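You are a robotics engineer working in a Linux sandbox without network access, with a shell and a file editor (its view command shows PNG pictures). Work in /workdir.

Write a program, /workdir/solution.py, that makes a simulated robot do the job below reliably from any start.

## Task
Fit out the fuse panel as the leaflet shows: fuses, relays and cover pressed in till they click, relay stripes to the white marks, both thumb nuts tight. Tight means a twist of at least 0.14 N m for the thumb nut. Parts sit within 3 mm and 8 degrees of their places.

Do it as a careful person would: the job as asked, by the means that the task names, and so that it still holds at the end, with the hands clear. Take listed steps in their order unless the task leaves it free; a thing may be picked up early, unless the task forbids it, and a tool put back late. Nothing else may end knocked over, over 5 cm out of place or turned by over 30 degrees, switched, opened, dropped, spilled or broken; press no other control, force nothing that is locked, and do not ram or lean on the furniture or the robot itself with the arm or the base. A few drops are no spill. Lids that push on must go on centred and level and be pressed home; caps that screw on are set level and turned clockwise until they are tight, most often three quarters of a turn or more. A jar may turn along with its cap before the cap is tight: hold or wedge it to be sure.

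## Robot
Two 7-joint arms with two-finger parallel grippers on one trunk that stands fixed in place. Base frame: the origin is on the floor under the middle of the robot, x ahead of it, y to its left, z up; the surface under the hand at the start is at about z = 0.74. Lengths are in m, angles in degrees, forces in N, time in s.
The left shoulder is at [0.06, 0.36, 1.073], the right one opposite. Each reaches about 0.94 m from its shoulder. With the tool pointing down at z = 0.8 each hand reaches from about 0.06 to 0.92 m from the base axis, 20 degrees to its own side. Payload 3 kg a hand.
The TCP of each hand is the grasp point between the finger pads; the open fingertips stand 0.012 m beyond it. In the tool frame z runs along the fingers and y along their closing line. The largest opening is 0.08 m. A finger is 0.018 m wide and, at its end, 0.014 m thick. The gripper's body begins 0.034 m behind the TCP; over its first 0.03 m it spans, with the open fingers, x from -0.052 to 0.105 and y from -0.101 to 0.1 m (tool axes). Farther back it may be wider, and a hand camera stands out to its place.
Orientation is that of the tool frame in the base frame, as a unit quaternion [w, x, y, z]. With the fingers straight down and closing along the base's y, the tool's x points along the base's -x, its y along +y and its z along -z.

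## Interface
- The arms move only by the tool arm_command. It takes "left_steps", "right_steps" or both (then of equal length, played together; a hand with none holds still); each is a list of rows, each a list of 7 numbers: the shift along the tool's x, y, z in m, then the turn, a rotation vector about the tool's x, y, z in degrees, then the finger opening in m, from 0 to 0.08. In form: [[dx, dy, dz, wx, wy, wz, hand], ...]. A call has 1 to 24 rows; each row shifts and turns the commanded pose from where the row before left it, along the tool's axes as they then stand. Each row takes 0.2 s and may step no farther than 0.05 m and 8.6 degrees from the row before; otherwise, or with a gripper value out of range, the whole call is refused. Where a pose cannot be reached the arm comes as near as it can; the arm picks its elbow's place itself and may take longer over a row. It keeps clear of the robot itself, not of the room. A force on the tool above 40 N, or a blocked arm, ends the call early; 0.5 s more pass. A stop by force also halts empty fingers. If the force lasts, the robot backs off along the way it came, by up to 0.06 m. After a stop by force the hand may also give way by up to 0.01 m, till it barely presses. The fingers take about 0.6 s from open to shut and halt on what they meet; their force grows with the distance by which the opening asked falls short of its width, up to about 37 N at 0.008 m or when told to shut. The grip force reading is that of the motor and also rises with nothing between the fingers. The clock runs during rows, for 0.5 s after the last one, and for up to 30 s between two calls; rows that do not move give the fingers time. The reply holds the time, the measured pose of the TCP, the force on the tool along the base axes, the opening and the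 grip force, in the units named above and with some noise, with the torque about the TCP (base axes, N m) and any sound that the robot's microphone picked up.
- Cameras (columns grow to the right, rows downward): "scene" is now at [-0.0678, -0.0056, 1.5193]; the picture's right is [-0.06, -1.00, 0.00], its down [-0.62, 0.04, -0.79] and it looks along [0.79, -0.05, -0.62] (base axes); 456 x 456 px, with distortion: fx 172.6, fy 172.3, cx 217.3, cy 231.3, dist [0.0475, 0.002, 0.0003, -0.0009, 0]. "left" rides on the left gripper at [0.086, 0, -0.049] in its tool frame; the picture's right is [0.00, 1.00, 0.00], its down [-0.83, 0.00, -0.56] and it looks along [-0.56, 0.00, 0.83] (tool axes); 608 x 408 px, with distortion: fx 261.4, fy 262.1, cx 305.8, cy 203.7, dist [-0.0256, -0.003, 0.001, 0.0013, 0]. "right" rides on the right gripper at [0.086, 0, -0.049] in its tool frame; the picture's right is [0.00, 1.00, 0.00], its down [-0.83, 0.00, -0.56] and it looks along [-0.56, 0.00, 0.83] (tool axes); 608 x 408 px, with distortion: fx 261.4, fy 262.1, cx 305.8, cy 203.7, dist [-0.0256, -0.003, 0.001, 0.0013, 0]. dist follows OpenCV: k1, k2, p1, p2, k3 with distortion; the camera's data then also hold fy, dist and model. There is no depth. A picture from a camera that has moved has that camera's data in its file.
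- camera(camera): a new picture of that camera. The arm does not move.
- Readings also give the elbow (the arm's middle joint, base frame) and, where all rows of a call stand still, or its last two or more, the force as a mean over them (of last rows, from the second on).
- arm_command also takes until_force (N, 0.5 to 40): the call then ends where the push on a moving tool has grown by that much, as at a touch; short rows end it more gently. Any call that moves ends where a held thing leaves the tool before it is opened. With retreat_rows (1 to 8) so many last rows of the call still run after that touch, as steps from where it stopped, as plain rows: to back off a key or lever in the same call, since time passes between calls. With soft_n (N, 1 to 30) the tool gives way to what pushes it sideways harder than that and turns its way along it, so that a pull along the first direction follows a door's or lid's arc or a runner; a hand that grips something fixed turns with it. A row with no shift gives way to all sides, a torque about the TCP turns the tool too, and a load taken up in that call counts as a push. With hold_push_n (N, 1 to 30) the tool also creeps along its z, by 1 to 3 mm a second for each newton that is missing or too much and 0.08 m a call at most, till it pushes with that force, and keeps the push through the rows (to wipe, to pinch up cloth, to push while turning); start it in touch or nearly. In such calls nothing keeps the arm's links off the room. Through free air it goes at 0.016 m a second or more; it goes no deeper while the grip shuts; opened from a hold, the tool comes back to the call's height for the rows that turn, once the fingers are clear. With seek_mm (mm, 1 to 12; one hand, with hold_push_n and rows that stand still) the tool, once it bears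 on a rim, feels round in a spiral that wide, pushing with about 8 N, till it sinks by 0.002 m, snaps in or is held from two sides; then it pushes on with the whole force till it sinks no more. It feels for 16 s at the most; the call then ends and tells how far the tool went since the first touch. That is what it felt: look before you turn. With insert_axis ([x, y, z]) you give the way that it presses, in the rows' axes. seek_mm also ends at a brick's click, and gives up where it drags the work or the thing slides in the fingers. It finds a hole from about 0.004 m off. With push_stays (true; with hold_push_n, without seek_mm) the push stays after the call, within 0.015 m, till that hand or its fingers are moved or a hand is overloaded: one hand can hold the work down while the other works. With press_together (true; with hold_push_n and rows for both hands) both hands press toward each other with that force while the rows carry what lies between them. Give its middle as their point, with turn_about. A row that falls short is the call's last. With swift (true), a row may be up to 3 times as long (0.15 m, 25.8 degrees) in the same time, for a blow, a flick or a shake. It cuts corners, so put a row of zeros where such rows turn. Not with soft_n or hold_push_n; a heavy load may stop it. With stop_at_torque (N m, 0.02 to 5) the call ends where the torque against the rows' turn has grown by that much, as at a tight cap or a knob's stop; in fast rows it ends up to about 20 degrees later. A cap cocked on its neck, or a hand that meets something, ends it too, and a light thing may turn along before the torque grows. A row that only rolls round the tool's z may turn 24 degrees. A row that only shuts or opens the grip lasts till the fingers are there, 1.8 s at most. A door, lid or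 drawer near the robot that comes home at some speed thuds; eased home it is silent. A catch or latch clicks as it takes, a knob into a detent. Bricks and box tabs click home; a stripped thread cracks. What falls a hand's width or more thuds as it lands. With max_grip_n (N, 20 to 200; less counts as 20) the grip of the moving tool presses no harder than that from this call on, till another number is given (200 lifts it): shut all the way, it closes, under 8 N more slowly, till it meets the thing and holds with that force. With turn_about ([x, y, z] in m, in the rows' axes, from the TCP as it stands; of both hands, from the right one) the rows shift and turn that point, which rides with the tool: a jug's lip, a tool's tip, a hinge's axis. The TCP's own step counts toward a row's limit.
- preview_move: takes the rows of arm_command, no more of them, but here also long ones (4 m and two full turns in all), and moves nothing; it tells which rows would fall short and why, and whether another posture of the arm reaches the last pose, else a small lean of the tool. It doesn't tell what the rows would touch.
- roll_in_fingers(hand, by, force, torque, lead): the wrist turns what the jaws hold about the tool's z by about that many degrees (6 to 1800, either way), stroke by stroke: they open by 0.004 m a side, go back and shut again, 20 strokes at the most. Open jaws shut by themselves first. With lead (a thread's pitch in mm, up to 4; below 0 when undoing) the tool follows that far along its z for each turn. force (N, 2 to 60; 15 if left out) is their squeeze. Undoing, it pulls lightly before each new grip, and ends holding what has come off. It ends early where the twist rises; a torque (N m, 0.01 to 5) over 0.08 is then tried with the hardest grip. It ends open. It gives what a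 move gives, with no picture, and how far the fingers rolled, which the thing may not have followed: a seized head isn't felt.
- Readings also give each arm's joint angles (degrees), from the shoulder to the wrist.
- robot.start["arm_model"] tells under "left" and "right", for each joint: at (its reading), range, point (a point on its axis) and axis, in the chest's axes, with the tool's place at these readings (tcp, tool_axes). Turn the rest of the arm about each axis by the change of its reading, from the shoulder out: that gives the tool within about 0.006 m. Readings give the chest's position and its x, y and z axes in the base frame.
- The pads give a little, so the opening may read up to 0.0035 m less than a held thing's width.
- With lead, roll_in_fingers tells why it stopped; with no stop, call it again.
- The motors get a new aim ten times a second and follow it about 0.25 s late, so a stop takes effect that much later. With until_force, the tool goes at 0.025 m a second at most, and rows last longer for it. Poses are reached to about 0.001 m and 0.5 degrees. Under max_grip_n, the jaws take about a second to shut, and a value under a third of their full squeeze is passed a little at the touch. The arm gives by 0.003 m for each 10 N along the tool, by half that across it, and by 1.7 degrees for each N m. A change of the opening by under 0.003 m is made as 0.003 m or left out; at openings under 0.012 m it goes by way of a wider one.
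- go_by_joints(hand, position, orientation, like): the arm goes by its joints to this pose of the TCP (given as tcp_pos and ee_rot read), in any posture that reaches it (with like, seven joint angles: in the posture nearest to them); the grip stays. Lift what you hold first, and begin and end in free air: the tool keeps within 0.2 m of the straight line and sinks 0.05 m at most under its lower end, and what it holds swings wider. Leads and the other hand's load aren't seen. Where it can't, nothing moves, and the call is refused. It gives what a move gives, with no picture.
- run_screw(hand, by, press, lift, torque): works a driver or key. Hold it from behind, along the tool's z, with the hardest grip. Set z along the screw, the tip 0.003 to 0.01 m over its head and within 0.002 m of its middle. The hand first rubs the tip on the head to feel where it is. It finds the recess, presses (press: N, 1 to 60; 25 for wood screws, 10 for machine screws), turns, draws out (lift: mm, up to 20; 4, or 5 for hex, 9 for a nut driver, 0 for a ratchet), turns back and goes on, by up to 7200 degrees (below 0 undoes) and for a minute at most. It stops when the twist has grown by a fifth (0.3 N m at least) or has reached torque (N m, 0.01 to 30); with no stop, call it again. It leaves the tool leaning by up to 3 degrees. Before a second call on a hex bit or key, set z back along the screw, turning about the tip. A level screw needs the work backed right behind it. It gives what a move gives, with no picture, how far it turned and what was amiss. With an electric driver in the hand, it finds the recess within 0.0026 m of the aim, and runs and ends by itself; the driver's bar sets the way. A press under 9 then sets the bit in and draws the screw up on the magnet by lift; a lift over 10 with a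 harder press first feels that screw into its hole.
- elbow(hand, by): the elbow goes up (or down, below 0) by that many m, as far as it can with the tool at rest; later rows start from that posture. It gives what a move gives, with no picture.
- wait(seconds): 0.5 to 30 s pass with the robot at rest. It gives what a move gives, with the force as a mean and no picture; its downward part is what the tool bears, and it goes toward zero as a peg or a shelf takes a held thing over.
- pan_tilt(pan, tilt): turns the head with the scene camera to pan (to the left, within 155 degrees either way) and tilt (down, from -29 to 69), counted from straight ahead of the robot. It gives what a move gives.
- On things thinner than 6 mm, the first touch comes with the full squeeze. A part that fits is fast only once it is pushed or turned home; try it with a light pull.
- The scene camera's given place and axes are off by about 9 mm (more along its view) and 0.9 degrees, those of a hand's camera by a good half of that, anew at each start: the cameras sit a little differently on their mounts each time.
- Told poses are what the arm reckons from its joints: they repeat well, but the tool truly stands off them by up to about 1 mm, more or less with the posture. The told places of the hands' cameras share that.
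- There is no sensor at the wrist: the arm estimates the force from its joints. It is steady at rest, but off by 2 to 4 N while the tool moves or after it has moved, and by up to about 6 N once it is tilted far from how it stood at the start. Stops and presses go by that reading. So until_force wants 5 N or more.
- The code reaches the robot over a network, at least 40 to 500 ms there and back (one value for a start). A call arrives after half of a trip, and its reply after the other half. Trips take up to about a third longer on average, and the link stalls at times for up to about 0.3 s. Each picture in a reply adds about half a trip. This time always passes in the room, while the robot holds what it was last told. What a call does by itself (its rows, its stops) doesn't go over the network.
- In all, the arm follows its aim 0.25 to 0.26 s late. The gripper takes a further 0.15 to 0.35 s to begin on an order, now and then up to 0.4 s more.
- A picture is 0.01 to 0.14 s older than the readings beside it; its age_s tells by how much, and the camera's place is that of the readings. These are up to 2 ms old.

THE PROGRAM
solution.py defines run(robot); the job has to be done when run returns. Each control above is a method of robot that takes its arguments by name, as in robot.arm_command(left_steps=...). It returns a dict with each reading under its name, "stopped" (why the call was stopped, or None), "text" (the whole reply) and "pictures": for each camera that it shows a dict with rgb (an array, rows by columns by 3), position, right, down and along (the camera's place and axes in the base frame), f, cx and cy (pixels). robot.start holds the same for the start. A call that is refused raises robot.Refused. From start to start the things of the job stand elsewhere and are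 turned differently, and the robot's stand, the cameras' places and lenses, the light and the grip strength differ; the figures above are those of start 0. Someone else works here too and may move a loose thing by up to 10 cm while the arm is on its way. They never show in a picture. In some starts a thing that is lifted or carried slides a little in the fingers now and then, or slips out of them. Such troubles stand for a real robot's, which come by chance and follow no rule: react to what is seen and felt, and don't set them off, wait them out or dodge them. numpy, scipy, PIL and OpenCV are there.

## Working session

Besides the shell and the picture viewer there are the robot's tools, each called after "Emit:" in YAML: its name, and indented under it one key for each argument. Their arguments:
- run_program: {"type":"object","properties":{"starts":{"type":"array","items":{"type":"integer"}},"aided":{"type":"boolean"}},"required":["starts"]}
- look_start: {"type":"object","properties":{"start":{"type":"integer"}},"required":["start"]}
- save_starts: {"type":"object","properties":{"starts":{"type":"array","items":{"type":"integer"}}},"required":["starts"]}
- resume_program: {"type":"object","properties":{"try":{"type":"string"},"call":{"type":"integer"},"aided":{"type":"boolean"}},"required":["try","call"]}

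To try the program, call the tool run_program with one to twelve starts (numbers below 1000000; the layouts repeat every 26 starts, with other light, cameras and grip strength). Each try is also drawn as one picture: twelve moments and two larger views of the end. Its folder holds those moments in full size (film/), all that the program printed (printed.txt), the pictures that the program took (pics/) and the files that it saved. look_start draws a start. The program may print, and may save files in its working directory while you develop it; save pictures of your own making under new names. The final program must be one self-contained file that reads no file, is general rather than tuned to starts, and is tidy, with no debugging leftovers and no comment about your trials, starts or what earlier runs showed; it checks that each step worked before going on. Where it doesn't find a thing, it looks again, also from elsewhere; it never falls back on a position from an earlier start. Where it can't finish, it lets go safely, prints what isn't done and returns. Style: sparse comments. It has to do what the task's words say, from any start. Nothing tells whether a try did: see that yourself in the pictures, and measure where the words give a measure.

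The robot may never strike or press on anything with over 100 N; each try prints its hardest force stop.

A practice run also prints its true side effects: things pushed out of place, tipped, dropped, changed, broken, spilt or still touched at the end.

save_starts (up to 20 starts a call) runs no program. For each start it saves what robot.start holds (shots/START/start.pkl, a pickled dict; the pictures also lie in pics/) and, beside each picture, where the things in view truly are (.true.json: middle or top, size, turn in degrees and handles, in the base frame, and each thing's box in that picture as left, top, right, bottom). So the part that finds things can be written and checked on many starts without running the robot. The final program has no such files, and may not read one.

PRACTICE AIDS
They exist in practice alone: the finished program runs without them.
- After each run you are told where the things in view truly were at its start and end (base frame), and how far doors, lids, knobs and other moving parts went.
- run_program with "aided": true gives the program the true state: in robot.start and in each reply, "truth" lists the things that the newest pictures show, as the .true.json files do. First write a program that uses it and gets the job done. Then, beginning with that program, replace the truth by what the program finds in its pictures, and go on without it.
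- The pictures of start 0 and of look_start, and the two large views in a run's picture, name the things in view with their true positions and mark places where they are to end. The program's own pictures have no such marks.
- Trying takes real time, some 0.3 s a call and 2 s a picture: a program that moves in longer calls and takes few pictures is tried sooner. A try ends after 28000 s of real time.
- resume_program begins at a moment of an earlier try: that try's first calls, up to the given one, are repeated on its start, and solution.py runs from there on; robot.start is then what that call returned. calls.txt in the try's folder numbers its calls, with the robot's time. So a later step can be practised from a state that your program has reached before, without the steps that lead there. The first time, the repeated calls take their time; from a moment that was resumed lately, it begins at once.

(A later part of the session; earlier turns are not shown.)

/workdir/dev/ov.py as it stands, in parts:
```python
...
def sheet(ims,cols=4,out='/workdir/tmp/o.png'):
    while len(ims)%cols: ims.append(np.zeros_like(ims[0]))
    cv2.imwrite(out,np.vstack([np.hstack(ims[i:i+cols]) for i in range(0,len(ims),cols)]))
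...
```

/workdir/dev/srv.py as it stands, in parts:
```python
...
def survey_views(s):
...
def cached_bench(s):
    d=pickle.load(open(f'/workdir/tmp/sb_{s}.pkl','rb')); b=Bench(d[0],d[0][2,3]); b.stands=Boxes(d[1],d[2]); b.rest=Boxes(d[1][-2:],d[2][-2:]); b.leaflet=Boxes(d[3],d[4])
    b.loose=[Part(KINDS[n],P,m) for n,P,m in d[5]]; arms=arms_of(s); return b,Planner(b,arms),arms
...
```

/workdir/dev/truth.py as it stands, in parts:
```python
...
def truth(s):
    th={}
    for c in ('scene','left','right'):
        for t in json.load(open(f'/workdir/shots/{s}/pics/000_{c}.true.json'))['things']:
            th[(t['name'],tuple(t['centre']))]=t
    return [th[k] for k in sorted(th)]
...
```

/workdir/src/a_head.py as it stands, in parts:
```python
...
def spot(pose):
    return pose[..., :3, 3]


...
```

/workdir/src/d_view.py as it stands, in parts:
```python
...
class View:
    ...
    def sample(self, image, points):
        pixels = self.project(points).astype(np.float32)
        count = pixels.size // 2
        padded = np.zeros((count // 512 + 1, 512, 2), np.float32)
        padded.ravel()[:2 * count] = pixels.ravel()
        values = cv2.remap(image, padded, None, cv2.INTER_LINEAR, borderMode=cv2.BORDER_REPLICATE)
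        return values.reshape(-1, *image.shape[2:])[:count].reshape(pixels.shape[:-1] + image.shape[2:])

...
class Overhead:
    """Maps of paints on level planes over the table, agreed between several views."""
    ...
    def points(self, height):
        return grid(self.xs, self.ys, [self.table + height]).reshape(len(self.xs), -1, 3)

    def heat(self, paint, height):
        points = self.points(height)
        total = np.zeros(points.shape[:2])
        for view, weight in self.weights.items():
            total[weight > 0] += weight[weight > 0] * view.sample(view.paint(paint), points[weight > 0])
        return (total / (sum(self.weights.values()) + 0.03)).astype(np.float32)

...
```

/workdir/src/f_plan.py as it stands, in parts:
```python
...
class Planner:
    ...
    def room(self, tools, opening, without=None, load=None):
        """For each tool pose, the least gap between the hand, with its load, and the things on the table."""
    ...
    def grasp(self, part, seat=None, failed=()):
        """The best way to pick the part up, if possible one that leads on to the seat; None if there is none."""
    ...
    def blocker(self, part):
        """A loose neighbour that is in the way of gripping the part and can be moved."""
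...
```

```bash
cd /workdir/dev; cat build.sh hooks.py log.py ed.py srv.py dry.py ov.py; nproc; free -g
```

```text
cd /workdir; (cat src/*.py; echo "_SUBSET = ${1:-range(16)}"; cat dev/hooks.py dev/log.py) > solution.py; python3 -m pyflakes solution.py 2>/dev/null | head; python3 -c "import solution"

def _hooks(log):
    import functools, sys
    g = globals(); log.views = []; log.events = []
    def fmt(v):
        if isinstance(v, Part):
            p = v.pose; return f"<{v.kind.name} m{v.merit:.2f} {np.round(spot(p)*1e3,1).tolist()} z{np.round(p[:3,2],2).tolist()} x{np.round(p[:3,0],2).tolist()} w{v.width*1e3:.1f}>"
        if isinstance(v, Grasp): return f"G(s{v.score:.1f} {v.arm.side} {fmt(v.tool)} open{v.opening*1e3:.0f} {fmt(v.load)})"
        if isinstance(v, Arm): return v.side
        if isinstance(v, (Seat, Kind)): return v.name
        if isinstance(v, np.ndarray) and v.shape == (4, 4): return f"T({np.round(spot(v)*1e3,1).tolist()} yaw{heading(-v[:3,0]):.0f} tilt{degrees_from(-v[2,2]):.0f})"
        if isinstance(v, np.ndarray) and v.size == 3: return str(np.round(v*1e3,2).tolist())
        if isinstance(v, (float, np.floating)): return f'{v:.4f}'
        if isinstance(v, (bool, np.bool_, int, str, type(None))): return str(v)
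        return ''
    def wrap(owner, name, enter=False):
        f = owner[name] if isinstance(owner, dict) else owner.__dict__[name]
        static = isinstance(f, staticmethod); f = f.__func__ if static else f
        def w(*a, **k):
            args = ' '.join(filter(None, map(fmt, a)))
            if enter: log.note('>>', name, args)
            n = log.n; t = _time.process_time()
            try: r = f(*a, **k)
            except Setback as e:
                if not hasattr(e, 'seen'):
                    e.seen = 1; log.note('!! SETBACK in', name, args, ':', e); log.events.append(f"{log.job.todo[0].name if log.job.todo else ''}@{len(log.calls)} {name}: {e}")
                raise
            if not enter or r is not None: log.note('<<', name, '' if enter else args, '=', fmt(r))
            if name in ('find_held', 'follow') and r is not None: log.views.append((name, a[0].n, a[0].pose, a[0].opening, r.kind.name, a[0].tool @ r.pose if name == 'find_held' else r.pose, r.merit, a[1].pose))
            if name == 'inspect' and r is not None:
                for v in log.last[-2:]: log.views.append((name, v.n, v.pose, v.opening, r.kind.name, r.pose, r.merit, a[1].pose))
            if name == 'survey' and log.job.surveys == 1: log.job.todo = [SEATS[i] for i in _SUBSET]
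            if name in ('survey', 'fit'): dump()
            if name == 'survey': log.note('   stock', *[fmt(p) + '\n' for p in log.job.bench.loose])
            if name == 'lay_down': log.events.append('lay')
            if name == 'survey' and log.job.surveys > 1: log.events.append('survey')
            return r
        if isinstance(owner, dict): owner[name] = w
        else: setattr(owner, name, staticmethod(w) if static else w)
    def dump():
        j = log.job; b = j.bench
        log.states.append(dict(call=len(log.calls), panel=b.panel, stands=(b.stands.poses, b.stands.halves), leaflet=(b.leaflet.poses, b.leaflet.halves), loose=[(p.kind.name, p.pose, p.merit) for p in b.loose], todo=len(j.todo), fitted=[(p.kind.name, p.pose) for p in b.fitted], mounts={a.side: (a.camera.told, a.camera.mount, a.camera.tint) for a in j.arms}))
        _pickle.dump((log.states, log.views), open('dev.pkl', 'wb'))
    log.states = []; log.last = []; log.dump = dump
    for n in 'survey inspect pick lay_down hand_over press_in lay_link start_thread screw_on fit put_aside stand_down prod'.split(): wrap(Job, n, True)
    for n in ('find_held', 'follow', 'panel_offset', 'calibrate'): wrap(g, n)
    wrap(Bench, 'identify') if 0 else None
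    grasp = Planner.grasp
    def grasp2(s, part, seat=None, failed=None):
        r = grasp(s, part, seat, failed or ())
        if failed is not None: log.note('   grasp', fmt(r))
        return r
    Planner.grasp = grasp2
    look = Arm.look
    def look2(s):
        v = look(s); v.n = log.n - 1; log.last = log.last[-2:] + [v]; return v
    Arm.look = look2
    init = Job.__init__
    def init2(s, robot): log.job = s; init(s, robot)
    Job.__init__ = init2
    def finish():
        j = log.job; dump(); print('EV', '; '.join(log.events)[:900])
        if j.bench.panel is not None:
            a = j.arms[1]
            for d, yaw, pitch in ((0.2, 0, 0), (0.2, 110, -15)):
                j.bring(a, aimed(a, carry(j.bench.panel, [.03, -.03, .04]), d + .03, yaw, pitch)); a.grip(.08); a.look()
            j.park(a)
    log.finish = finish


# ---- development logging (never part of the final program)
import pickle as _pickle, time as _time, traceback as _tb
class _Logged:
    def __init__(s, robot):
        s._r = robot; s.start = robot.start; s.Refused = robot.Refused; s.calls = []; s.n = 0; s.t = 0
        s.f = open('trace.txt', 'w'); s.t0 = _time.time()
        _pickle.dump(robot.start, open('start.pkl', 'wb'))
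    def note(s, *a):
        print(f'[{len(s.calls)}]', *a, file=s.f, flush=True)
    def __getattr__(s, name):
        def call(**k):
            try:
                r = getattr(s._r, name)(**k)
            except s.Refused as e:
                s.note('REFUSED', name, str(e)[:300]); raise
            rec = {a: b for a, b in r.items() if a != 'pictures'}
            rec['call'] = name; rec['args'] = k
            if name == 'camera':
                p = dict(r['pictures'][k['camera']]); p.pop('rgb'); rec['picture'] = p; rec['n'] = s.n
                _pickle.dump(r['pictures'][k['camera']], open(f'p{s.n:03d}.pkl', 'wb'))
                s.calls.append(rec); s.note('  picture', s.n, k['camera']); s.n += 1
            else:
                h = k.get('hand') or ('left' if 'left_steps' in k else 'right')
                txt = ' | '.join(l for l in r['text'].split('\n') if not l.startswith(('left_', 'right_', 'chest', 'head', 'time_s', 'left joints', 'right joints', 'stops so far')))
                rows = k.get(h + '_steps', [])
                opt = {a: b for a, b in k.items() if not a.endswith('_steps') and a not in ('hand', 'position', 'orientation', 'like')}
                s.calls.append(rec)
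                s.note(' ', name[:6], h[0], len(rows), rows[-1][6] if rows else '', opt or '', 't', r.get('time_s'), r.get(h + '_tcp_pos'), 'F', r.get(h + '_force'), 'Mz', r.get(h + '_moment', [0] * 3)[2], 'w', r.get(h + '_grip_width'),
                       'q', [round(v) for v in r.get(h + '_joint angles', [])], ('like ' + str([round(v) for v in k['like']])) if 'like' in k else '', txt.replace('the commanded pose now lies on the row','').replace('the force on the tool changed by as much as was asked','FORCE')[:200])
            return r
        return call
_run = run
def run(robot):
    global _LOG
    _LOG = _Logged(robot)
    try:
        _hooks(_LOG) if '_hooks' in globals() else None
        _run(_LOG)
        _LOG.finish() if '_hooks' in globals() else None
    except Exception:
        _LOG.note(_tb.format_exc()); print(_tb.format_exc()[-900:]); _LOG.dump() if '_hooks' in globals() else None
    finally:
        _LOG.note('real', round(_time.time() - _LOG.t0), 'cpu', round(_time.process_time()))
        _pickle.dump(_LOG.calls, open('calls.pkl', 'wb')); _LOG.f.close()
A,B,C,D,E,F,G=['/workdir/src/'+f for f in('a_head.py','b_arm.py','c_shapes.py','d_view.py','e_find.py','f_plan.py','g_job.py')]
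def sub(p,a,b):
    s=open(p).read(); assert s.count(a)==1,(p,s.count(a),a); open(p,'w').write(s.replace(a,b))
def between(p,a,b,new):
    s=open(p).read(); i=s.index(a); j=s.index(b,i+1); open(p,'w').write(s[:i]+new+s[j:])
"""srv.py layouts...: survey regression (stock vs truth), planner scores; caches benches in tmp/sb_N.pkl"""
import os; os.environ['OMP_NUM_THREADS']=os.environ['OPENBLAS_NUM_THREADS']='1'
from dry import *
import calib_test
cv2.setNumThreads(1)
WANT=[s.kind for s in SEATS]
def runof(s): return f'013_start{s}' if s<12 else f'017_start{s}' if s<15 else f'018_start{s}' if s<17 else f'019_start{s}'
def survey_views(s):
    run=runof(s)
    if s<12:
        old,panel=calib_test.cached(run); cams={}; views=[]
        for o in old:
            if o.n%8<6:
                v=View.__new__(View); v.__dict__.update(o.__dict__); v.maps={}; v.fingers=finger_boxes(v.opening).at(v.tool); views.append(v)
        return views,panel
    states=load(run)[0]; ns=[c['n'] for c in calls(run)[:states[0]['call']] if 'n' in c]
    return [view(run,n,states) for n in ns],states[0]['panel']
def arms_of(s):
    r=R(runof(s)); st=dict(r.start); return [Arm(r,h,st) for h in('left','right')]
def cached_bench(s):
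    d=pickle.load(open(f'/workdir/tmp/sb_{s}.pkl','rb')); b=Bench(d[0],d[0][2,3]); b.stands=Boxes(d[1],d[2]); b.rest=Boxes(d[1][-2:],d[2][-2:]); b.leaflet=Boxes(d[3],d[4])
    b.loose=[Part(KINDS[n],P,m) for n,P,m in d[5]]; arms=arms_of(s); return b,Planner(b,arms),arms
def one(s):
    t0=time.time(); views,panel=survey_views(s); b=Bench(panel,panel[2,3]); b.find_stands(views); b.take_stock(views,WANT); T=truth(s); row=[]; used=set()
    pickle.dump((panel,b.stands.poses,b.stands.halves,b.leaflet.poses,b.leaflet.halves,[(p.kind.name,p.pose,p.merit) for p in b.loose]),open(f'/workdir/tmp/sb_{s}.pkl','wb'))
    for p in b.loose:
        c=[t for t in T if t['name']==p.kind.name]; m=middle(p.kind,p.pose); tt=min(c,key=lambda t:length(t['centre']-m)); d=length(tt['centre']-m)*1e3
        if d<15: used.add(id(tt))
        if d>3.5 or p.merit<.55: row.append(f"{p.kind.name} {np.round(m*1000).astype(int)} m{p.merit:.2f} d{d:.1f}")
    row+=[f"MISSED {t['name']} {t['centre']}" for t in T if id(t) not in used]
    return f"{s}: n{len(b.loose)} {time.time()-t0:.0f}s "+' | '.join(row)
if __name__=='__main__':
    import multiprocessing as mp
    with mp.Pool(2) as p:
        for r in p.imap(one,list(map(int,sys.argv[1:])) or range(26)): print(r,flush=True)
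"""dry.py runs...: survey stock vs truth, and planner scores offline"""
from acc import *
class R:
    def __init__(s,run): s.start=start(run)
def bench_of(run,i=0):
    d=load(run)[0][i]; b=Bench(d['panel'],d['panel'][2,3]); b.stands=Boxes(*d['stands']); b.rest=Boxes(b.stands.poses[-2:],b.stands.halves[-2:]); b.leaflet=Boxes(*d['leaflet'])
    b.loose=[Part(KINDS[n],P,m) for n,P,m in d['loose']]; b.fitted=[Part(KINDS[n],P) for n,P in d.get('fitted',[])]
    r=R(run); st=dict(r.start); arms=[Arm(r,h,st) for h in('left','right')]
    for a in arms: a.camera.told,a.camera.mount,a.camera.tint=d['mounts'][a.side]
    return b,Planner(b,arms),arms
if __name__=='__main__':
  for run in sys.argv[1:]:
    b,pl,arms=bench_of(run); T=truth(int(run.split('start')[1])%26); row=[]; used=set()
    for p in b.loose:
        c=[t for t in T if t['name']==p.kind.name]; m=middle(p.kind,p.pose); tt=min(c,key=lambda t:length(t['centre']-m)); d=length(tt['centre']-m)*1e3
        if d<15: used.add(id(tt))
        seat=[s for s in SEATS if s.kind is p.kind][0]; g=pl.grasp(p,seat); on=g is not None and pl.can_finish(g.arm,g.load,seat)
        if d>3 or p.merit<.7 or not on or g.score<1.5: row.append(f"{p.kind.name} {np.round(m[:2]*100).astype(int)} m{p.merit:.2f} d{d:.1f} "+(f"s{g.score:.1f}{'' if on else ' lay'}" if g else 'NOGRASP'))
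    row+=[f"MISSED {t['name']} {t['centre']}" for t in T if id(t) not in used]
    print(run,len(b.loose),' | '.join(row),flush=True)
"""ov.py run n... : overlay fitted contours on logged views"""
from data import *
exec(source())
KINDS={k.name:k for k in [*FUSES.values(),*RELAYS.values(),THUMB_NUT,MAIN_LINK,FUSE_COVER]}
def load(run): return pickle.load(open(f'/workdir/runs/{run}/dev.pkl','rb'))
class Cam: pass
def view(run,n,states=None):
    states=states or load(run)[0]; cs=calls(run); i=[i for i,c in enumerate(cs) if c.get('n')==n][0]; c=dict(cs[i-1]); c.update(cs[i]); side=c['args']['camera']
    cam=Camera.__new__(Camera); cam.told,cam.mount,cam.tint=states[-1]['mounts'][side]
    v=View(pic(run,n),cam,c[side+'_grip_width']); v.call=c; return v
def tile(v,kind,poses,size=330,half=None,text=''):
    c=v.project(spot(poses[0])); half=half or (np.linalg.norm(kind.shape.corners,axis=1).max()+.006)/v.grain(spot(poses[0])); s=size/2/half
    M=np.array([[-s,0,size/2+s*c[0]],[0,-s,size/2+s*c[1]]])
    im=cv2.warpAffine((v.rgb[...,::-1]**.75*255).astype('u1'),M,(size,size),flags=cv2.INTER_CUBIC)
    for P,col in zip(poses,[(0,0,255),(0,255,0),(255,255,0)]):
        k,e,p,nn=kind.shape.outline(P[None],spot(v.pose)); p=p[v.sees(p)]
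        for u in v.project(p)@M[:,:2].T+M[:,2]: cv2.circle(im,tuple(np.round(u*16).astype(int)),20,col,-1,cv2.LINE_AA,4)
    cv2.putText(im,text,(3,14),0,.45,(255,0,255),1); return im
def sheet(ims,cols=4,out='/workdir/tmp/o.png'):
    while len(ims)%cols: ims.append(np.zeros_like(ims[0]))
    cv2.imwrite(out,np.vstack([np.hstack(ims[i:i+cols]) for i in range(0,len(ims),cols)]))
if __name__=='__main__':
    ims=[]; run=sys.argv[1]
    for a in sys.argv[2:]:
        if ':' in a: run,a=a.split(':')
        states,views=load(run)
        for name,n,cp,op,kn,P,m,prior in views:
            if n==int(a):
                v=view(run,n,states); ims.append(tile(v,KINDS[kn],[P],text=f'{n} {name} {m:.2f}'))
    sheet(ims,min(4,len(ims)))
2
               total        used        free      shared  buff/cache   available
Mem:               3           0           3           0           0           3
Swap:              0           0           0
```

```bash
cd /workdir/dev; cat data.py acc.py truth.py | head -120; python3 - <<'E'
from truth import *
for s in range(26):
    T=truth(s)
    for t in T:
        if 'cover' in t['name']: print(s,t)
E
```

```text
import pickle,glob,sys,numpy as np,cv2,time
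sys.path.insert(0,'/workdir/dev')
from truth import truth
np.set_printoptions(suppress=True,precision=2,linewidth=200)
def calls(run): return pickle.load(open(f'/workdir/runs/{run}/calls.pkl','rb'))
def start(run): return pickle.load(open(f'/workdir/runs/{run}/start.pkl','rb'))
def pic(run,n): return pickle.load(open(f'/workdir/runs/{run}/p{n:03d}.pkl','rb'))
def alltruth(run):
    th={}
    for c in calls(run):
        for t in c.get('truth',[]): th[(t['name'],tuple(t['centre']))]=t
    return [th[k] for k in sorted(th)]
def source(*parts): return ''.join(open(f).read() for f in sorted(glob.glob('/workdir/src/*.py')) if not parts or f.split('/')[-1][0] in parts)
"""acc.py runs... : errors of logged fits against the aided truth"""
from ov import *
def middle(kind,P):
    c=kind.shape.corners; return carry(P,(c.min(0)+c.max(0))/2)
def true_at(cs,i,name,p):
    ts=[t for t in cs[i].get('truth',[]) if t['name']==name]
    return min(ts,key=lambda t:np.linalg.norm(np.array(t['centre'])-p)) if ts else None
def records(run):
    states,views=load(run); cs=calls(run); idx={c['n']:i for i,c in enumerate(cs) if 'n' in c}
    for name,n,cp,op,kn,P,m,prior in views:
        k=KINDS[kn]; t=true_at(cs,idx[n],kn,middle(k,P))
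        if t: yield dict(run=run,name=name,n=n,cam=cp,kind=k,P=P,m=m,prior=prior,t=t,side=cs[idx[n]]['args']['camera'],tool=cp@inverse(states[-1]['mounts'][cs[idx[n]]['args']['camera']][1]),call=idx[n])
if __name__=='__main__':
  rows=collections.defaultdict(list)
  for run in sys.argv[1:]:
    last=None
    for r in records(run):
        k,P,t=r['kind'],r['P'],r['t']; e=(middle(k,P)-t['centre'])*1e3; tilt=degrees_from(-P[2,2])-t['tilt']
        if r['name']=='find_held':
            T=r['tool']; e0=(middle(k,T@r['prior'])-t['centre'])*1e3; role='give' if r['prior'][2,2]<.7 else 'take' if abs(T[2,2])<.85 else 'seat'
            rows[role,k.family].append([*T[:3,:3].T@e,tilt,*T[:3,:3].T@e0,degrees_from(-(T@r['prior'])[2,2])-t['tilt'],r['m'],r['n']])
        elif r['name']=='follow' or last is not P:
            rows[r['name'],k.family].append([*e,tilt,e@P[:3,2],0,0,0,r['m'],r['n']])
        last=P
  for key in sorted(rows):
    a=np.array(rows[key]); print(key,len(a),'mean',a.mean(0)[:9].round(1),'sd',a.std(0)[:8].round(1),'worst',a[np.argsort(-np.linalg.norm(a[:,:3]-np.median(a[:,:3],0),axis=1))[:2]][:,[0,1,2,3,9]].round(1).tolist())
import json
def truth(s):
    th={}
    for c in ('scene','left','right'):
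        for t in json.load(open(f'/workdir/shots/{s}/pics/000_{c}.true.json'))['things']:
            th[(t['name'],tuple(t['centre']))]=t
    return [th[k] for k in sorted(th)]
if __name__=='__main__':
  import numpy as np
  for s in range(26):
    T=truth(s);print('--',s,len(T),end=' ')
    for t in T:
        c=t['centre'];r=min(np.hypot(c[0]-.06,c[1]-y) for y in(.36,-.36))
        nom={'fuse':(88,.744),'relay':(90,.753),'nut':(0,.746),'link':(0,.755),'cover':(0,.76)}[t['name'].split()[1]]
        if t['tilt']!=nom[0] or abs(c[2]-nom[1])>1e-4 or r>0.82: print(f"| {t['name']} {c} y{t['yaw']:.0f} t{t['tilt']} r{r:.2f}",end=' ')
    print()
0 {'name': 'fuse cover', 'centre': [0.668, 0.388, 0.76], 'size': [0.193, 0.045, 0.04], 'yaw': -3.0, 'tilt': 0, 'foot_top_z': [0.74, 0.78], 'box': [621, 229, 627, 240]}
1 {'name': 'fuse cover', 'centre': [0.823, 0.418, 0.76], 'size': [0.193, 0.045, 0.04], 'yaw': -72.0, 'tilt': 0, 'foot_top_z': [0.74, 0.78], 'box': [559, 235, 627, 284]}
2 {'name': 'fuse cover', 'centre': [0.932, 0.332, 0.76], 'size': [0.193, 0.045, 0.04], 'yaw': 163.0, 'tilt': 0, 'foot_top_z': [0.74, 0.78], 'box': [557, 264, 626, 342]}
3 {'name': 'fuse cover', 'centre': [0.811, 0.295, 0.76], 'size': [0.193, 0.045, 0.04], 'yaw': -95.0, 'tilt': 0, 'foot_top_z': [0.74, 0.78], 'box': [504, 259, 624, 298]}
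4 {'name': 'fuse cover', 'centre': [0.758, 0.204, 0.76], 'size': [0.193, 0.045, 0.04], 'yaw': -98.0, 'tilt': 0, 'foot_top_z': [0.74, 0.78], 'box': [565, 212, 627, 250]}
5 {'name': 'fuse cover', 'centre': [0.866, 0.364, 0.76], 'size': [0.193, 0.045, 0.04], 'yaw': -140.0, 'tilt': 0, 'foot_top_z': [0.74, 0.78], 'box': [603, 255, 626, 324]}
6 {'name': 'fuse cover', 'centre': [0.864, 0.351, 0.76], 'size': [0.193, 0.045, 0.04], 'yaw': -139.0, 'tilt': 0, 'foot_top_z': [0.74, 0.78], 'box': [547, 240, 605, 314]}
7 {'name': 'fuse cover', 'centre': [0.93, 0.301, 0.76], 'size': [0.193, 0.045, 0.04], 'yaw': -169.0, 'tilt': 0, 'foot_top_z': [0.74, 0.78], 'box': [520, 254, 571, 322]}
8 {'name': 'fuse cover', 'centre': [0.87, 0.197, 0.76], 'size': [0.193, 0.045, 0.04], 'yaw': -2.0, 'tilt': 0, 'foot_top_z': [0.74, 0.78], 'box': [573, 274, 626, 351]}
9 {'name': 'fuse cover', 'centre': [0.77, 0.338, 0.76], 'size': [0.193, 0.045, 0.04], 'yaw': -88.0, 'tilt': 0, 'foot_top_z': [0.74, 0.78], 'box': [511, 216, 627, 254]}
10 {'name': 'fuse cover', 'centre': [0.795, 0.318, 0.76], 'size': [0.193, 0.045, 0.04], 'yaw': -87.0, 'tilt': 0, 'foot_top_z': [0.74, 0.78], 'box': [514, 206, 627, 242]}
11 {'name': 'fuse cover', 'centre': [0.598, 0.502, 0.76], 'size': [0.193, 0.045, 0.04], 'yaw': -177.0, 'tilt': 0, 'foot_top_z': [0.74, 0.78]}
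12 {'name': 'fuse cover', 'centre': [0.84, 0.343, 0.76], 'size': [0.193, 0.045, 0.04], 'yaw': 77.0, 'tilt': 0, 'foot_top_z': [0.74, 0.78], 'box': [521, 251, 624, 294]}
13 {'name': 'fuse cover', 'centre': [0.871, 0.393, 0.76], 'size': [0.193, 0.045, 0.04], 'yaw': 110.0, 'tilt': 0, 'foot_top_z': [0.74, 0.78], 'box': [549, 283, 626, 331]}
14 {'name': 'fuse cover', 'centre': [0.852, 0.309, 0.76], 'size': [0.193, 0.045, 0.04], 'yaw': -96.0, 'tilt': 0, 'foot_top_z': [0.74, 0.78], 'box': [521, 283, 626, 322]}
15 {'name': 'fuse cover', 'centre': [0.874, 0.356, 0.76], 'size': [0.193, 0.045, 0.04], 'yaw': 49.0, 'tilt': 0, 'foot_top_z': [0.74, 0.78], 'box': [552, 253, 620, 319]}
16 {'name': 'fuse cover', 'centre': [0.859, 0.386, 0.76], 'size': [0.193, 0.045, 0.04], 'yaw': -124.0, 'tilt': 0, 'foot_top_z': [0.74, 0.78], 'box': [580, 239, 627, 295]}
17 {'name': 'fuse cover', 'centre': [0.76, 0.34, 0.76], 'size': [0.193, 0.045, 0.04], 'yaw': -90.0, 'tilt': 0, 'foot_top_z': [0.74, 0.78], 'box': [596, 181, 627, 221]}
18 {'name': 'fuse cover', 'centre': [0.854, 0.458, 0.76], 'size': [0.193, 0.045, 0.04], 'yaw': -58.0, 'tilt': 0, 'foot_top_z': [0.74, 0.78], 'box': [564, 292, 626, 340]}
19 {'name': 'fuse cover', 'centre': [0.847, 0.295, 0.76], 'size': [0.193, 0.045, 0.04], 'yaw': 156.0, 'tilt': 0, 'foot_top_z': [0.74, 0.78], 'box': [509, 222, 612, 304]}
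20 {'name': 'fuse cover', 'centre': [0.831, 0.298, 0.76], 'size': [0.193, 0.045, 0.04], 'yaw': 60.0, 'tilt': 0, 'foot_top_z': [0.74, 0.78], 'box': [537, 207, 625, 271]}
21 {'name': 'fuse cover', 'centre': [0.828, 0.378, 0.76], 'size': [0.193, 0.045, 0.04], 'yaw': -72.0, 'tilt': 0, 'foot_top_z': [0.74, 0.78], 'box': [564, 278, 626, 319]}
22 {'name': 'fuse cover', 'centre': [0.893, 0.214, 0.76], 'size': [0.193, 0.045, 0.04], 'yaw': 41.0, 'tilt': 0, 'foot_top_z': [0.74, 0.78], 'box': [562, 251, 625, 330]}
23 {'name': 'fuse cover', 'centre': [0.759, 0.359, 0.76], 'size': [0.193, 0.045, 0.04], 'yaw': -89.0, 'tilt': 0, 'foot_top_z': [0.74, 0.78]}
24 {'name': 'fuse cover', 'centre': [0.88, 0.324, 0.76], 'size': [0.193, 0.045, 0.04], 'yaw': -57.0, 'tilt': 0, 'foot_top_z': [0.74, 0.78], 'box': [503, 270, 608, 325]}
25 {'name': 'fuse cover', 'centre': [0.809, 0.373, 0.76], 'size': [0.193, 0.045, 0.04], 'yaw': -80.0, 'tilt': 0, 'foot_top_z': [0.74, 0.78], 'box': [516, 257, 626, 303]}
```

```bash
cd /workdir/dev; cat > oh.py <<'E'
"""oh.py layout paint height: overhead colour + heat"""
from srv import *
def ortho(views,table,h,cell=.002,centre=(.7,.1),half=(.33,.5)):
    o=Overhead(views,table,cell,centre,half); pts=o.points(h); tot=np.zeros(pts.shape); 
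    for v,w in o.weights.items(): tot+=(w**3)[...,None]*v.sample(v.rgb,pts)
    return o,tot/(sum(w**3 for w in o.weights.values())[...,None]+1e-9)
if __name__=='__main__':
    ims=[]
    for a in sys.argv[1:]:
        s,paint,h=a.split(':'); s=int(s); h=float(h)
        views,panel=survey_views(s); o,im=ortho(views,panel[2,3],h); heat=o.heat(paint,h)
        ims.append(np.hstack([im[::-1,::-1,::-1],np.repeat(heat[::-1,::-1,None],3,2)]))
    cv2.imwrite('/workdir/tmp/o.png',(np.clip(np.vstack(ims),0,1)*255).astype('u1'))
E
python3 oh.py 13:glass:0.04 2:glass:0.04 14:black:0.02
```

```text
(no output)
```

View /workdir/tmp/o.png

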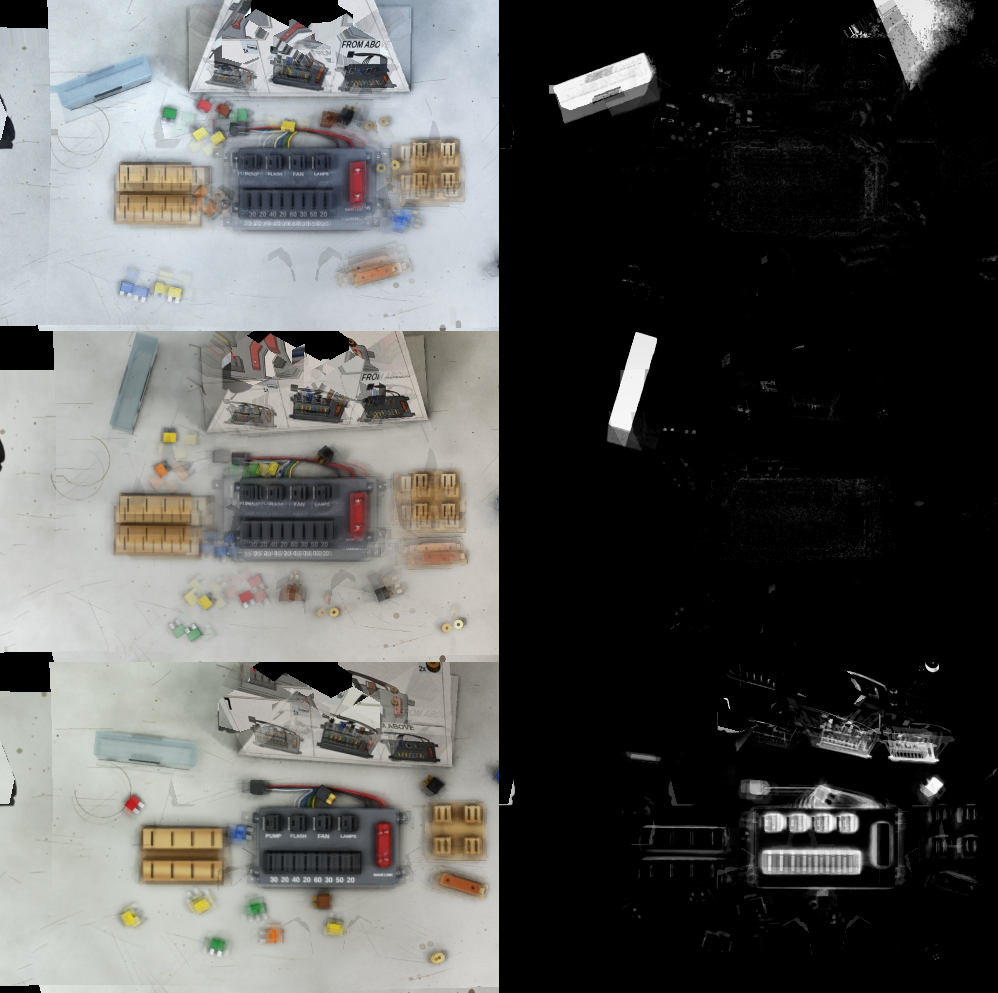

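```bash
cd /workdir/runs; for r in 016* 017* 018* 019*; do echo "== $r: $(grep -c '>> pick' $r/trace.txt) picks; $(grep '!! SETBACK' $r/trace.txt | sed 's/.*SETBACK in \([a-z_]*\).*: \(.*\)/\1:\2/' | sort | uniq -c | tr '\n' ';' | tr -s ' ')"; done; grep -h -o "held thing[^|]*\|left the tool[^|]*\|thud[^|]*" 01[6-9]*/trace.txt | sort | uniq -c
```

```text
== 016_start0: 37 picks;  1 lay_down:it slipped out of the fingers; 1 lay_link:it does not lie flat on its studs; 1 offer:it did not go onto its seat; 2 offer:it sits badly in the fingers; 2 pick:it has moved; 5 pick:it slipped out of the fingers; 1 pick:the hand met something on its way; 3 pick:the jaws missed it;
== 016_start3: 20 picks;  1 offer:it did not go onto its seat; 1 pick:it has moved;
== 017_start12: 10 picks;  10 pick:there is no room to grip it;
== 017_start13: 10 picks;  10 pick:there is no room to grip it;
== 017_start14: 10 picks;  10 pick:there is no room to grip it;
== 018_start15: 4 picks; 
== 018_start16: 10 picks;  1 offer:it slipped out of the fingers; 9 pick:there is no room to grip it;
== 019_start17: 4 picks;  4 inspect:no free way for the arm; 1 pick:it has moved;
== 019_start18: 23 picks;  2 hand_over:it slipped out of the fingers; 1 press_in:it did not click;
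== 019_start19: 14 picks;  7 inspect:no free way for the arm;
== 019_start20: 21 picks; 
== 019_start21: 21 picks;  1 lay_down:it slipped out of the fingers;
== 019_start22: 12 picks;  1 pick:it has moved;
== 019_start23: 6 picks;  1 offer:it slipped out of the fingers; 1 pick:the fingers met something on their way down;
== 019_start24: 23 picks;  1 pick:it has moved;
== 019_start25: 26 picks;  1 hand_over:it slipped out of the fingers; 1 offer:it did not go onto its seat; 1 pick:it has moved; 1 pick:it slipped out of the fingers; 1 press_in:it did not click;
      7 held thing left the tool; the commanded pose is now the measured one
      1 thud
      3 thud 
```

```bash
cd /workdir/runs; for r in 018_start16 019_start18 019_start21 019_start25; do echo "=== $r"; grep -B7 'SETBACK.*slipped' $r/trace.txt | cut -c1-250; done
```

```text
=== 018_start16
[56]   arm_co r 1 0.0 {'max_grip_n': 200} t 100.1 [0.5117, -0.2071, 0.7644] F [-0.7, 0.7, -0.6] Mz -0.06 w 0.0188 q [15, 26, 3, 140, -4, 14, -82]  
[57]   arm_co r 4 0.0 {'until_force': 25} t 101.5 [0.5111, -0.2065, 0.7785] F [-1.1, 1.7, -2.7] Mz -0.08 w 0.0188 q [15, 23, 3, 141, -4, 16, -82]  
[58]   arm_co r 2 0.0  t 102.5 [0.5111, -0.2071, 0.8178] F [-0.2, -0.3, 0.8] Mz -0.01 w 0.0188 q [14, 17, 4, 142, -3, 21, -82]  
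[58] << pick  = right
[58] >> lay_link right main link
[58] >> offer right main link 0.0085
[59]   go_by_ r 0   t 104.5 [0.5725, -0.1749, 0.8359] F [-1.1, 0.3, 0.5] Mz 0.04 w 0.0 q [15, 22, 4, 128, -3, 30, -45] like [20, 31, 2, 104, -1, 45, 23] stopped (right hand): the held thing left the tool; the commanded pose is now the measured one
[59] !! SETBACK in offer right main link 0.0085 : it slipped out of the fingers
=== 019_start18
[57]   arm_co r 1 0.040000000000000015  t 108.4 [0.4236, -0.0874, 0.7635] F [-0.4, 1.1, -1.5] Mz -0.04 w 0.04 q [31, 24, 4, 144, -7, 12, -8]  
[58]   arm_co r 1 0.0 {'max_grip_n': 200} t 109.6 [0.4235, -0.0875, 0.7634] F [0.0, 0.7, -1.1] Mz 0.07 w 0.0256 q [31, 24, 4, 144, -7, 12, -8]  
[59]   arm_co r 4 0.0 {'until_force': 25} t 111.0 [0.4234, -0.0873, 0.7769] F [0.1, 1.3, -1.9] Mz -0.2 w 0.0256 q [30, 22, 5, 144, -6, 14, -8]  
[60]   arm_co r 2 0.0  t 112.1 [0.4239, -0.0877, 0.8174] F [-0.1, 0.3, -2.0] Mz -0.19 w 0.0256 q [29, 15, 7, 146, -4, 20, -10]  
[60] << pick  = right
[60] >> hand_over right
[61]   go_by_ r 0   t 115.6 [0.4621, -0.0291, 0.85] F [1.6, 0.5, -3.2] Mz 0.12 w 0.0 q [26, 17, 14, 136, 85, 20, -126] like [27, 18, 9, 132, 88, 33, -134] heard: thud | stopped (right hand): the held thing left the tool; the commanded pose is now the
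[61] !! SETBACK in hand_over right : it slipped out of the fingers
--
[553]   arm_co r 1 0.042000000000000016  t 893.2 [0.4591, -0.0033, 0.7547] F [-1.4, 0.9, -0.7] Mz -0.14 w 0.0421 q [36, 33, 5, 127, -8, 20, 19]  
[554]   arm_co r 1 0.0 {'max_grip_n': 200} t 895.0 [0.4593, -0.0024, 0.7539] F [-0.8, 1.9, -0.6] Mz -0.15 w 0.0271 q [35, 33, 5, 127, -8, 20, 18]  
[555]   arm_co r 4 0.0 {'until_force': 25} t 896.4 [0.4596, -0.0025, 0.7681] F [-0.5, 2.3, -1.6] Mz -0.09 w 0.0271 q [35, 31, 6, 128, -8, 21, 18]  
[556]   arm_co r 2 0.0  t 897.5 [0.459, -0.0028, 0.808] F [-0.3, 0.4, -0.1] Mz -0.07 w 0.0271 q [34, 25, 7, 130, -7, 26, 17]  
[556] << pick  = right
[556] >> hand_over right
[557]   go_by_ r 0   t 900.4 [0.4611, -0.0103, 0.8298] F [0.0, 0.3, -1.1] Mz 0.05 w 0.0 q [33, 21, 12, 139, 37, 1, -53] like [27, 18, 9, 132, 88, 33, -134] stopped (right hand): the held thing left the tool; the commanded pose is now the measured one
[557] !! SETBACK in hand_over right : it slipped out of the fingers
=== 019_start21
[718]   arm_co l 1 0.043  t 1075.5 [0.7943, 0.0791, 0.7643] F [-1.1, 0.4, 1.1] Mz 0.08 w 0.0429 q [23, 67, 0, 59, -12, 50, -128]  
[719]   arm_co l 1 0.0 {'max_grip_n': 200} t 1077.3 [0.7946, 0.079, 0.765] F [-1.1, 0.4, 2.7] Mz -0.02 w 0.0279 q [23, 67, 0, 60, -12, 50, -128]  
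[720]   arm_co l 4 0.0 {'until_force': 25} t 1078.7 [0.794, 0.0786, 0.7784] F [-0.3, -0.3, 0.3] Mz -0.07 w 0.0279 q [22, 65, 0, 61, -12, 50, -128]  
[721]   arm_co l 2 0.0  t 1079.7 [0.7919, 0.0762, 0.8177] F [-0.8, -0.6, -0.2] Mz -0.05 w 0.0279 q [22, 60, 0, 64, -12, 52, -128]  
[721] << pick  = left
[721] >> lay_down left
[722]   arm_co l 3 0.0  t 1081.3 [0.7906, 0.0762, 0.8807] F [-0.6, 0.1, 0.3] Mz 0.0 w 0.0 q [22, 54, 1, 65, -12, 57, -129]  heard: thud | stopped in row 3 (left hand): the held thing left the tool; the commanded pose is now the measured one
[722] !! SETBACK in lay_down left : it slipped out of the fingers
=== 019_start25
[125] << follow <blue relay m1.43 [821.4, -5.6, 752.7] z[0.81, -0.59, 0.0] x[0.0, -0.0, -1.0] w0.0> = <blue relay m1.26 [822.2, -3.2, 752.6] z[0.81, -0.59, -0.0] x[-0.0, -0.0, -1.0] w0.0>
[126]   arm_co l 1 0.03999999999999999  t 231.0 [0.8127, 0.003, 0.7822] F [-0.7, 0.4, 1.0] Mz -0.05 w 0.0401 q [14, 70, 17, 58, -18, 35, -185]  
[127]   arm_co l 7 0.03999999999999999 {'until_force': 8} t 233.0 [0.8198, -0.0019, 0.7599] F [-2.0, 1.1, 2.1] Mz 0.0 w 0.0401 q [16, 76, 17, 50, -18, 36, -185]  
[128]   arm_co l 1 0.03999999999999999  t 233.9 [0.8202, -0.0013, 0.759] F [-1.6, 0.5, 1.8] Mz 0.0 w 0.0401 q [16, 77, 17, 49, -18, 37, -186]  
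[129]   arm_co l 1 0.0 {'max_grip_n': 200} t 235.2 [0.8202, -0.0012, 0.7587] F [-2.1, 1.1, 1.3] Mz -0.02 w 0.026 q [16, 77, 17, 49, -18, 37, -186]  
[130]   arm_co l 4 0.0 {'until_force': 25} t 236.7 [0.8205, -0.001, 0.7726] F [-1.1, 1.4, -1.8] Mz -0.09 w 0.026 q [16, 74, 17, 51, -18, 37, -186]  
[131]   arm_co l 2 0.0  t 237.9 [0.8147, 0.0037, 0.8113] F [-1.5, 1.2, 0.8] Mz -0.02 w 0.0 q [14, 67, 18, 60, -18, 37, -185]  stopped in row 2 (left hand): the held thing left the tool; the commanded pose is now the measured one
[131] !! SETBACK in pick <blue relay m1.43 [821.4, -5.6, 752.7] z[0.81, -0.59, 0.0] x[0.0, -0.0, -1.0] w0.0> blue relay 2 : it slipped out of the fingers
--
[280]   arm_co r 1 0.039999999999999994  t 489.2 [0.5981, -0.1466, 0.7626] F [-0.3, -0.1, -0.9] Mz 0.22 w 0.0401 q [19, 36, 2, 119, -3, 25, -157]  
[281]   arm_co r 1 0.0 {'max_grip_n': 200} t 490.6 [0.5981, -0.1466, 0.7627] F [-0.3, 0.2, -0.9] Mz 0.24 w 0.0253 q [19, 36, 2, 119, -3, 25, -157]  
[282]   arm_co r 4 0.0 {'until_force': 25} t 492.0 [0.598, -0.1468, 0.7765] F [-0.4, 0.0, -1.5] Mz 0.03 w 0.0253 q [19, 34, 2, 120, -3, 27, -157]  
[283]   arm_co r 2 0.0  t 493.2 [0.5979, -0.1475, 0.8166] F [0.4, 0.4, -1.3] Mz 0.14 w 0.0253 q [18, 28, 3, 121, -3, 31, -157]  
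[283] << pick  = right
[283] >> hand_over right
[284]   go_by_ r 0   t 495.0 [0.553, -0.0896, 0.8317] F [-1.7, 0.1, -1.8] Mz 0.19 w 0.0 q [27, 28, -1, 118, 20, 45, -137] like [27, 18, 9, 132, 88, 33, -134] stopped (right hand): the held thing left the tool; the commanded pose is now the measured o
[284] !! SETBACK in hand_over right : it slipped out of the fingers
```

```bash
cd /workdir/dev; cat > sc.py <<'E'
"""sc.py layouts: planner scores on cached benches"""
from srv import *
def one(s):
    b,pl,arms=cached_bench(s); row=[]; t0=time.time()
    for p in b.loose:
        if p.merit<.3: continue
        g=pl.grasp(p)
        if g is None or g.score<.8:
            bl=pl.blocker(p) if (g is None or g.score<0) else None
            row.append(f"{p.kind.name} {np.round(spot(p.pose)*1000).astype(int)} "+(f"s{g.score:.1f} r{pl.room(g.tool[None],g.opening,p)[0]*1e3:.1f}" if g else 'NOGRASP')+(f" B:{bl.kind.name}" if bl else ''))
    return f"{s} ({time.time()-t0:.0f}s): "+' | '.join(row)
if __name__=='__main__':
    import multiprocessing as mp
    with mp.Pool(2) as p:
        for r in p.imap(one,list(map(int,sys.argv[1:])) or range(26)): print(r,flush=True)
E
time python3 sc.py
```

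```text
0 (10s): 
1 (10s): 
2 (25s): yellow fuse [762  63 747] s-4.4 r-2.0 B:green fuse | green fuse [757 106 745] s-0.2 r0.7
3 (9s): 
4 (26s): yellow fuse [789  -3 751] s-0.5 r-0.4
5 (21s): red fuse [700 158 748] s0.1 r3.1 | blue fuse [764  99 750] s-0.4 r4.3
6 (27s): orange fuse [779 117 749] s-1.0 r2.4 | red fuse [774  13 753] s0.6 r5.4
7 (12s): orange fuse [650 175 747] s0.6 r0.1 | green fuse [829  78 744] s0.1 r9.0
8 (9s): red fuse [816 105 745] s-0.8 r-0.3 B:fuse cover
9 (10s): green fuse [884 289 745] s-2.8 r-0.1 B:fuse cover
10 (13s): blue fuse [732 155 744] s-0.5 r1.8 | yellow fuse [861 226 744] NOGRASP B:fuse cover
11 (7s): 
12 (23s): yellow fuse [807  80 744] NOGRASP | green fuse [864 204 744] s-1.5 r-1.5 B:fuse cover | green fuse [809  11 747] NOGRASP
13 (20s): green fuse [815 130 744] s-1.1 r2.4 B:red fuse
14 (6s): 
15 (11s): 
16 (10s): 
17 (18s): green fuse [899 307 744] NOGRASP | red fuse [748 201 750] s-2.2 r-1.6 B:fuse cover
18 (8s): green fuse [840 119 745] s0.8 r4.5
19 (10s): green fuse [759 -15 751] s-2.0 r0.4
20 (16s): yellow fuse [765  18 749] s-5.1 r-1.5
21 (14s): 
22 (9s): 
23 (30s): yellow fuse [798 231 744] s0.8 r0.5 | yellow fuse [797 132 749] s-1.8 r-0.1
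24 (20s): 
25 (10s): 
real	3m15.066s
user	6m17.798s
sys	0m2.587s
```

```bash
cd /workdir/dev; cat > oh2.py <<'E'
from oh import *
ims=[]
for s in map(int,sys.argv[1:]):
    views,panel=survey_views(s); o,im=ortho(views,panel[2,3],0.008,cell=.001,centre=(.82,.15),half=(.15,.3))
    im=np.ascontiguousarray((np.clip(im[::-1,::-1,::-1],0,1)*255).astype('u1')); cv2.putText(im,str(s),(3,18),0,.6,(255,0,255),2); ims.append(im)
sheet(ims,2)
E
python3 oh2.py 12 17 2 20 19 23; grep -n "yellow fuse\|grasp" ../runs/019_start20/trace.txt | grep -A3 "76[0-9].[0-9], 1[0-9]" | cut -c1-260 | head -20
```

```text
56: <yellow fuse m0.90 [765.3, 18.3, 748.9] z[0.25, -0.95, -0.2] x[0.02, 0.21, -0.98] w0.0>
62:[42] >> put_aside <yellow fuse m0.90 [765.3, 18.3, 748.9] z[0.25, -0.95, -0.2] x[0.02, 0.21, -0.98] w0.0>
63:[42] >> inspect <yellow fuse m0.90 [765.3, 18.3, 748.9] z[0.25, -0.95, -0.2] x[0.02, 0.21, -0.98] w0.0>
71:[49] << inspect  = <yellow fuse m1.10 [764.8, 18.0, 746.2] z[0.2, -0.95, 0.23] x[0.05, -0.22, -0.97] w0.0>
72:[49] >> pick <yellow fuse m1.10 [764.8, 18.0, 746.2] z[0.2, -0.95, 0.23] x[0.05, -0.22, -0.97] w0.0>
73:[49]    grasp G(s-1.1 left T([769.9, 15.9, 757.8] yaw-153 tilt7) open53 <yellow fuse m0.00 [-3.5, -5.6, 11.0] z[-0.25, 0.96, -0.11] x[-0.06, 0.1, 0.99] w39.1>)
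78:[53] << follow <yellow fuse m1.10 [764.8, 18.0, 746.2] z[0.2, -0.95, 0.23] x[0.05, -0.22, -0.97] w0.0> = <yellow fuse m1.18 [764.5, 17.8, 746.3] z[0.2, -0.95, 0.23] x[0.05, -0.23, -0.97] w0.0>
103:[71]    grasp G(s3.6 right T([572.7, -290.2, 753.6] yaw-83 tilt0) open40 <black relay m0.00 [-8.5, 0.0, 1.0] z[1.0, 0.0, 0.0] x[-0.0, -0.0, 1.0] w26.0>)
170:[116]    grasp G(s3.7 right T([572.3, -238.7, 753.7] yaw81 tilt0) open40 <blue relay m0.00 [-8.5, 0.0, 1.0] z[1.0, -0.0, -0.0] x[0.0, 0.0, 1.0] w26.0>)
229:[158]    grasp G(s3.7 right T([478.2, -140.3, 753.6] yaw31 tilt0) open40 <black relay m0.00 [-8.5, 0.0, 1.0] z[1.0, 0.0, 0.0] x[-0.0, -0.0, 1.0] w26.0>)
```

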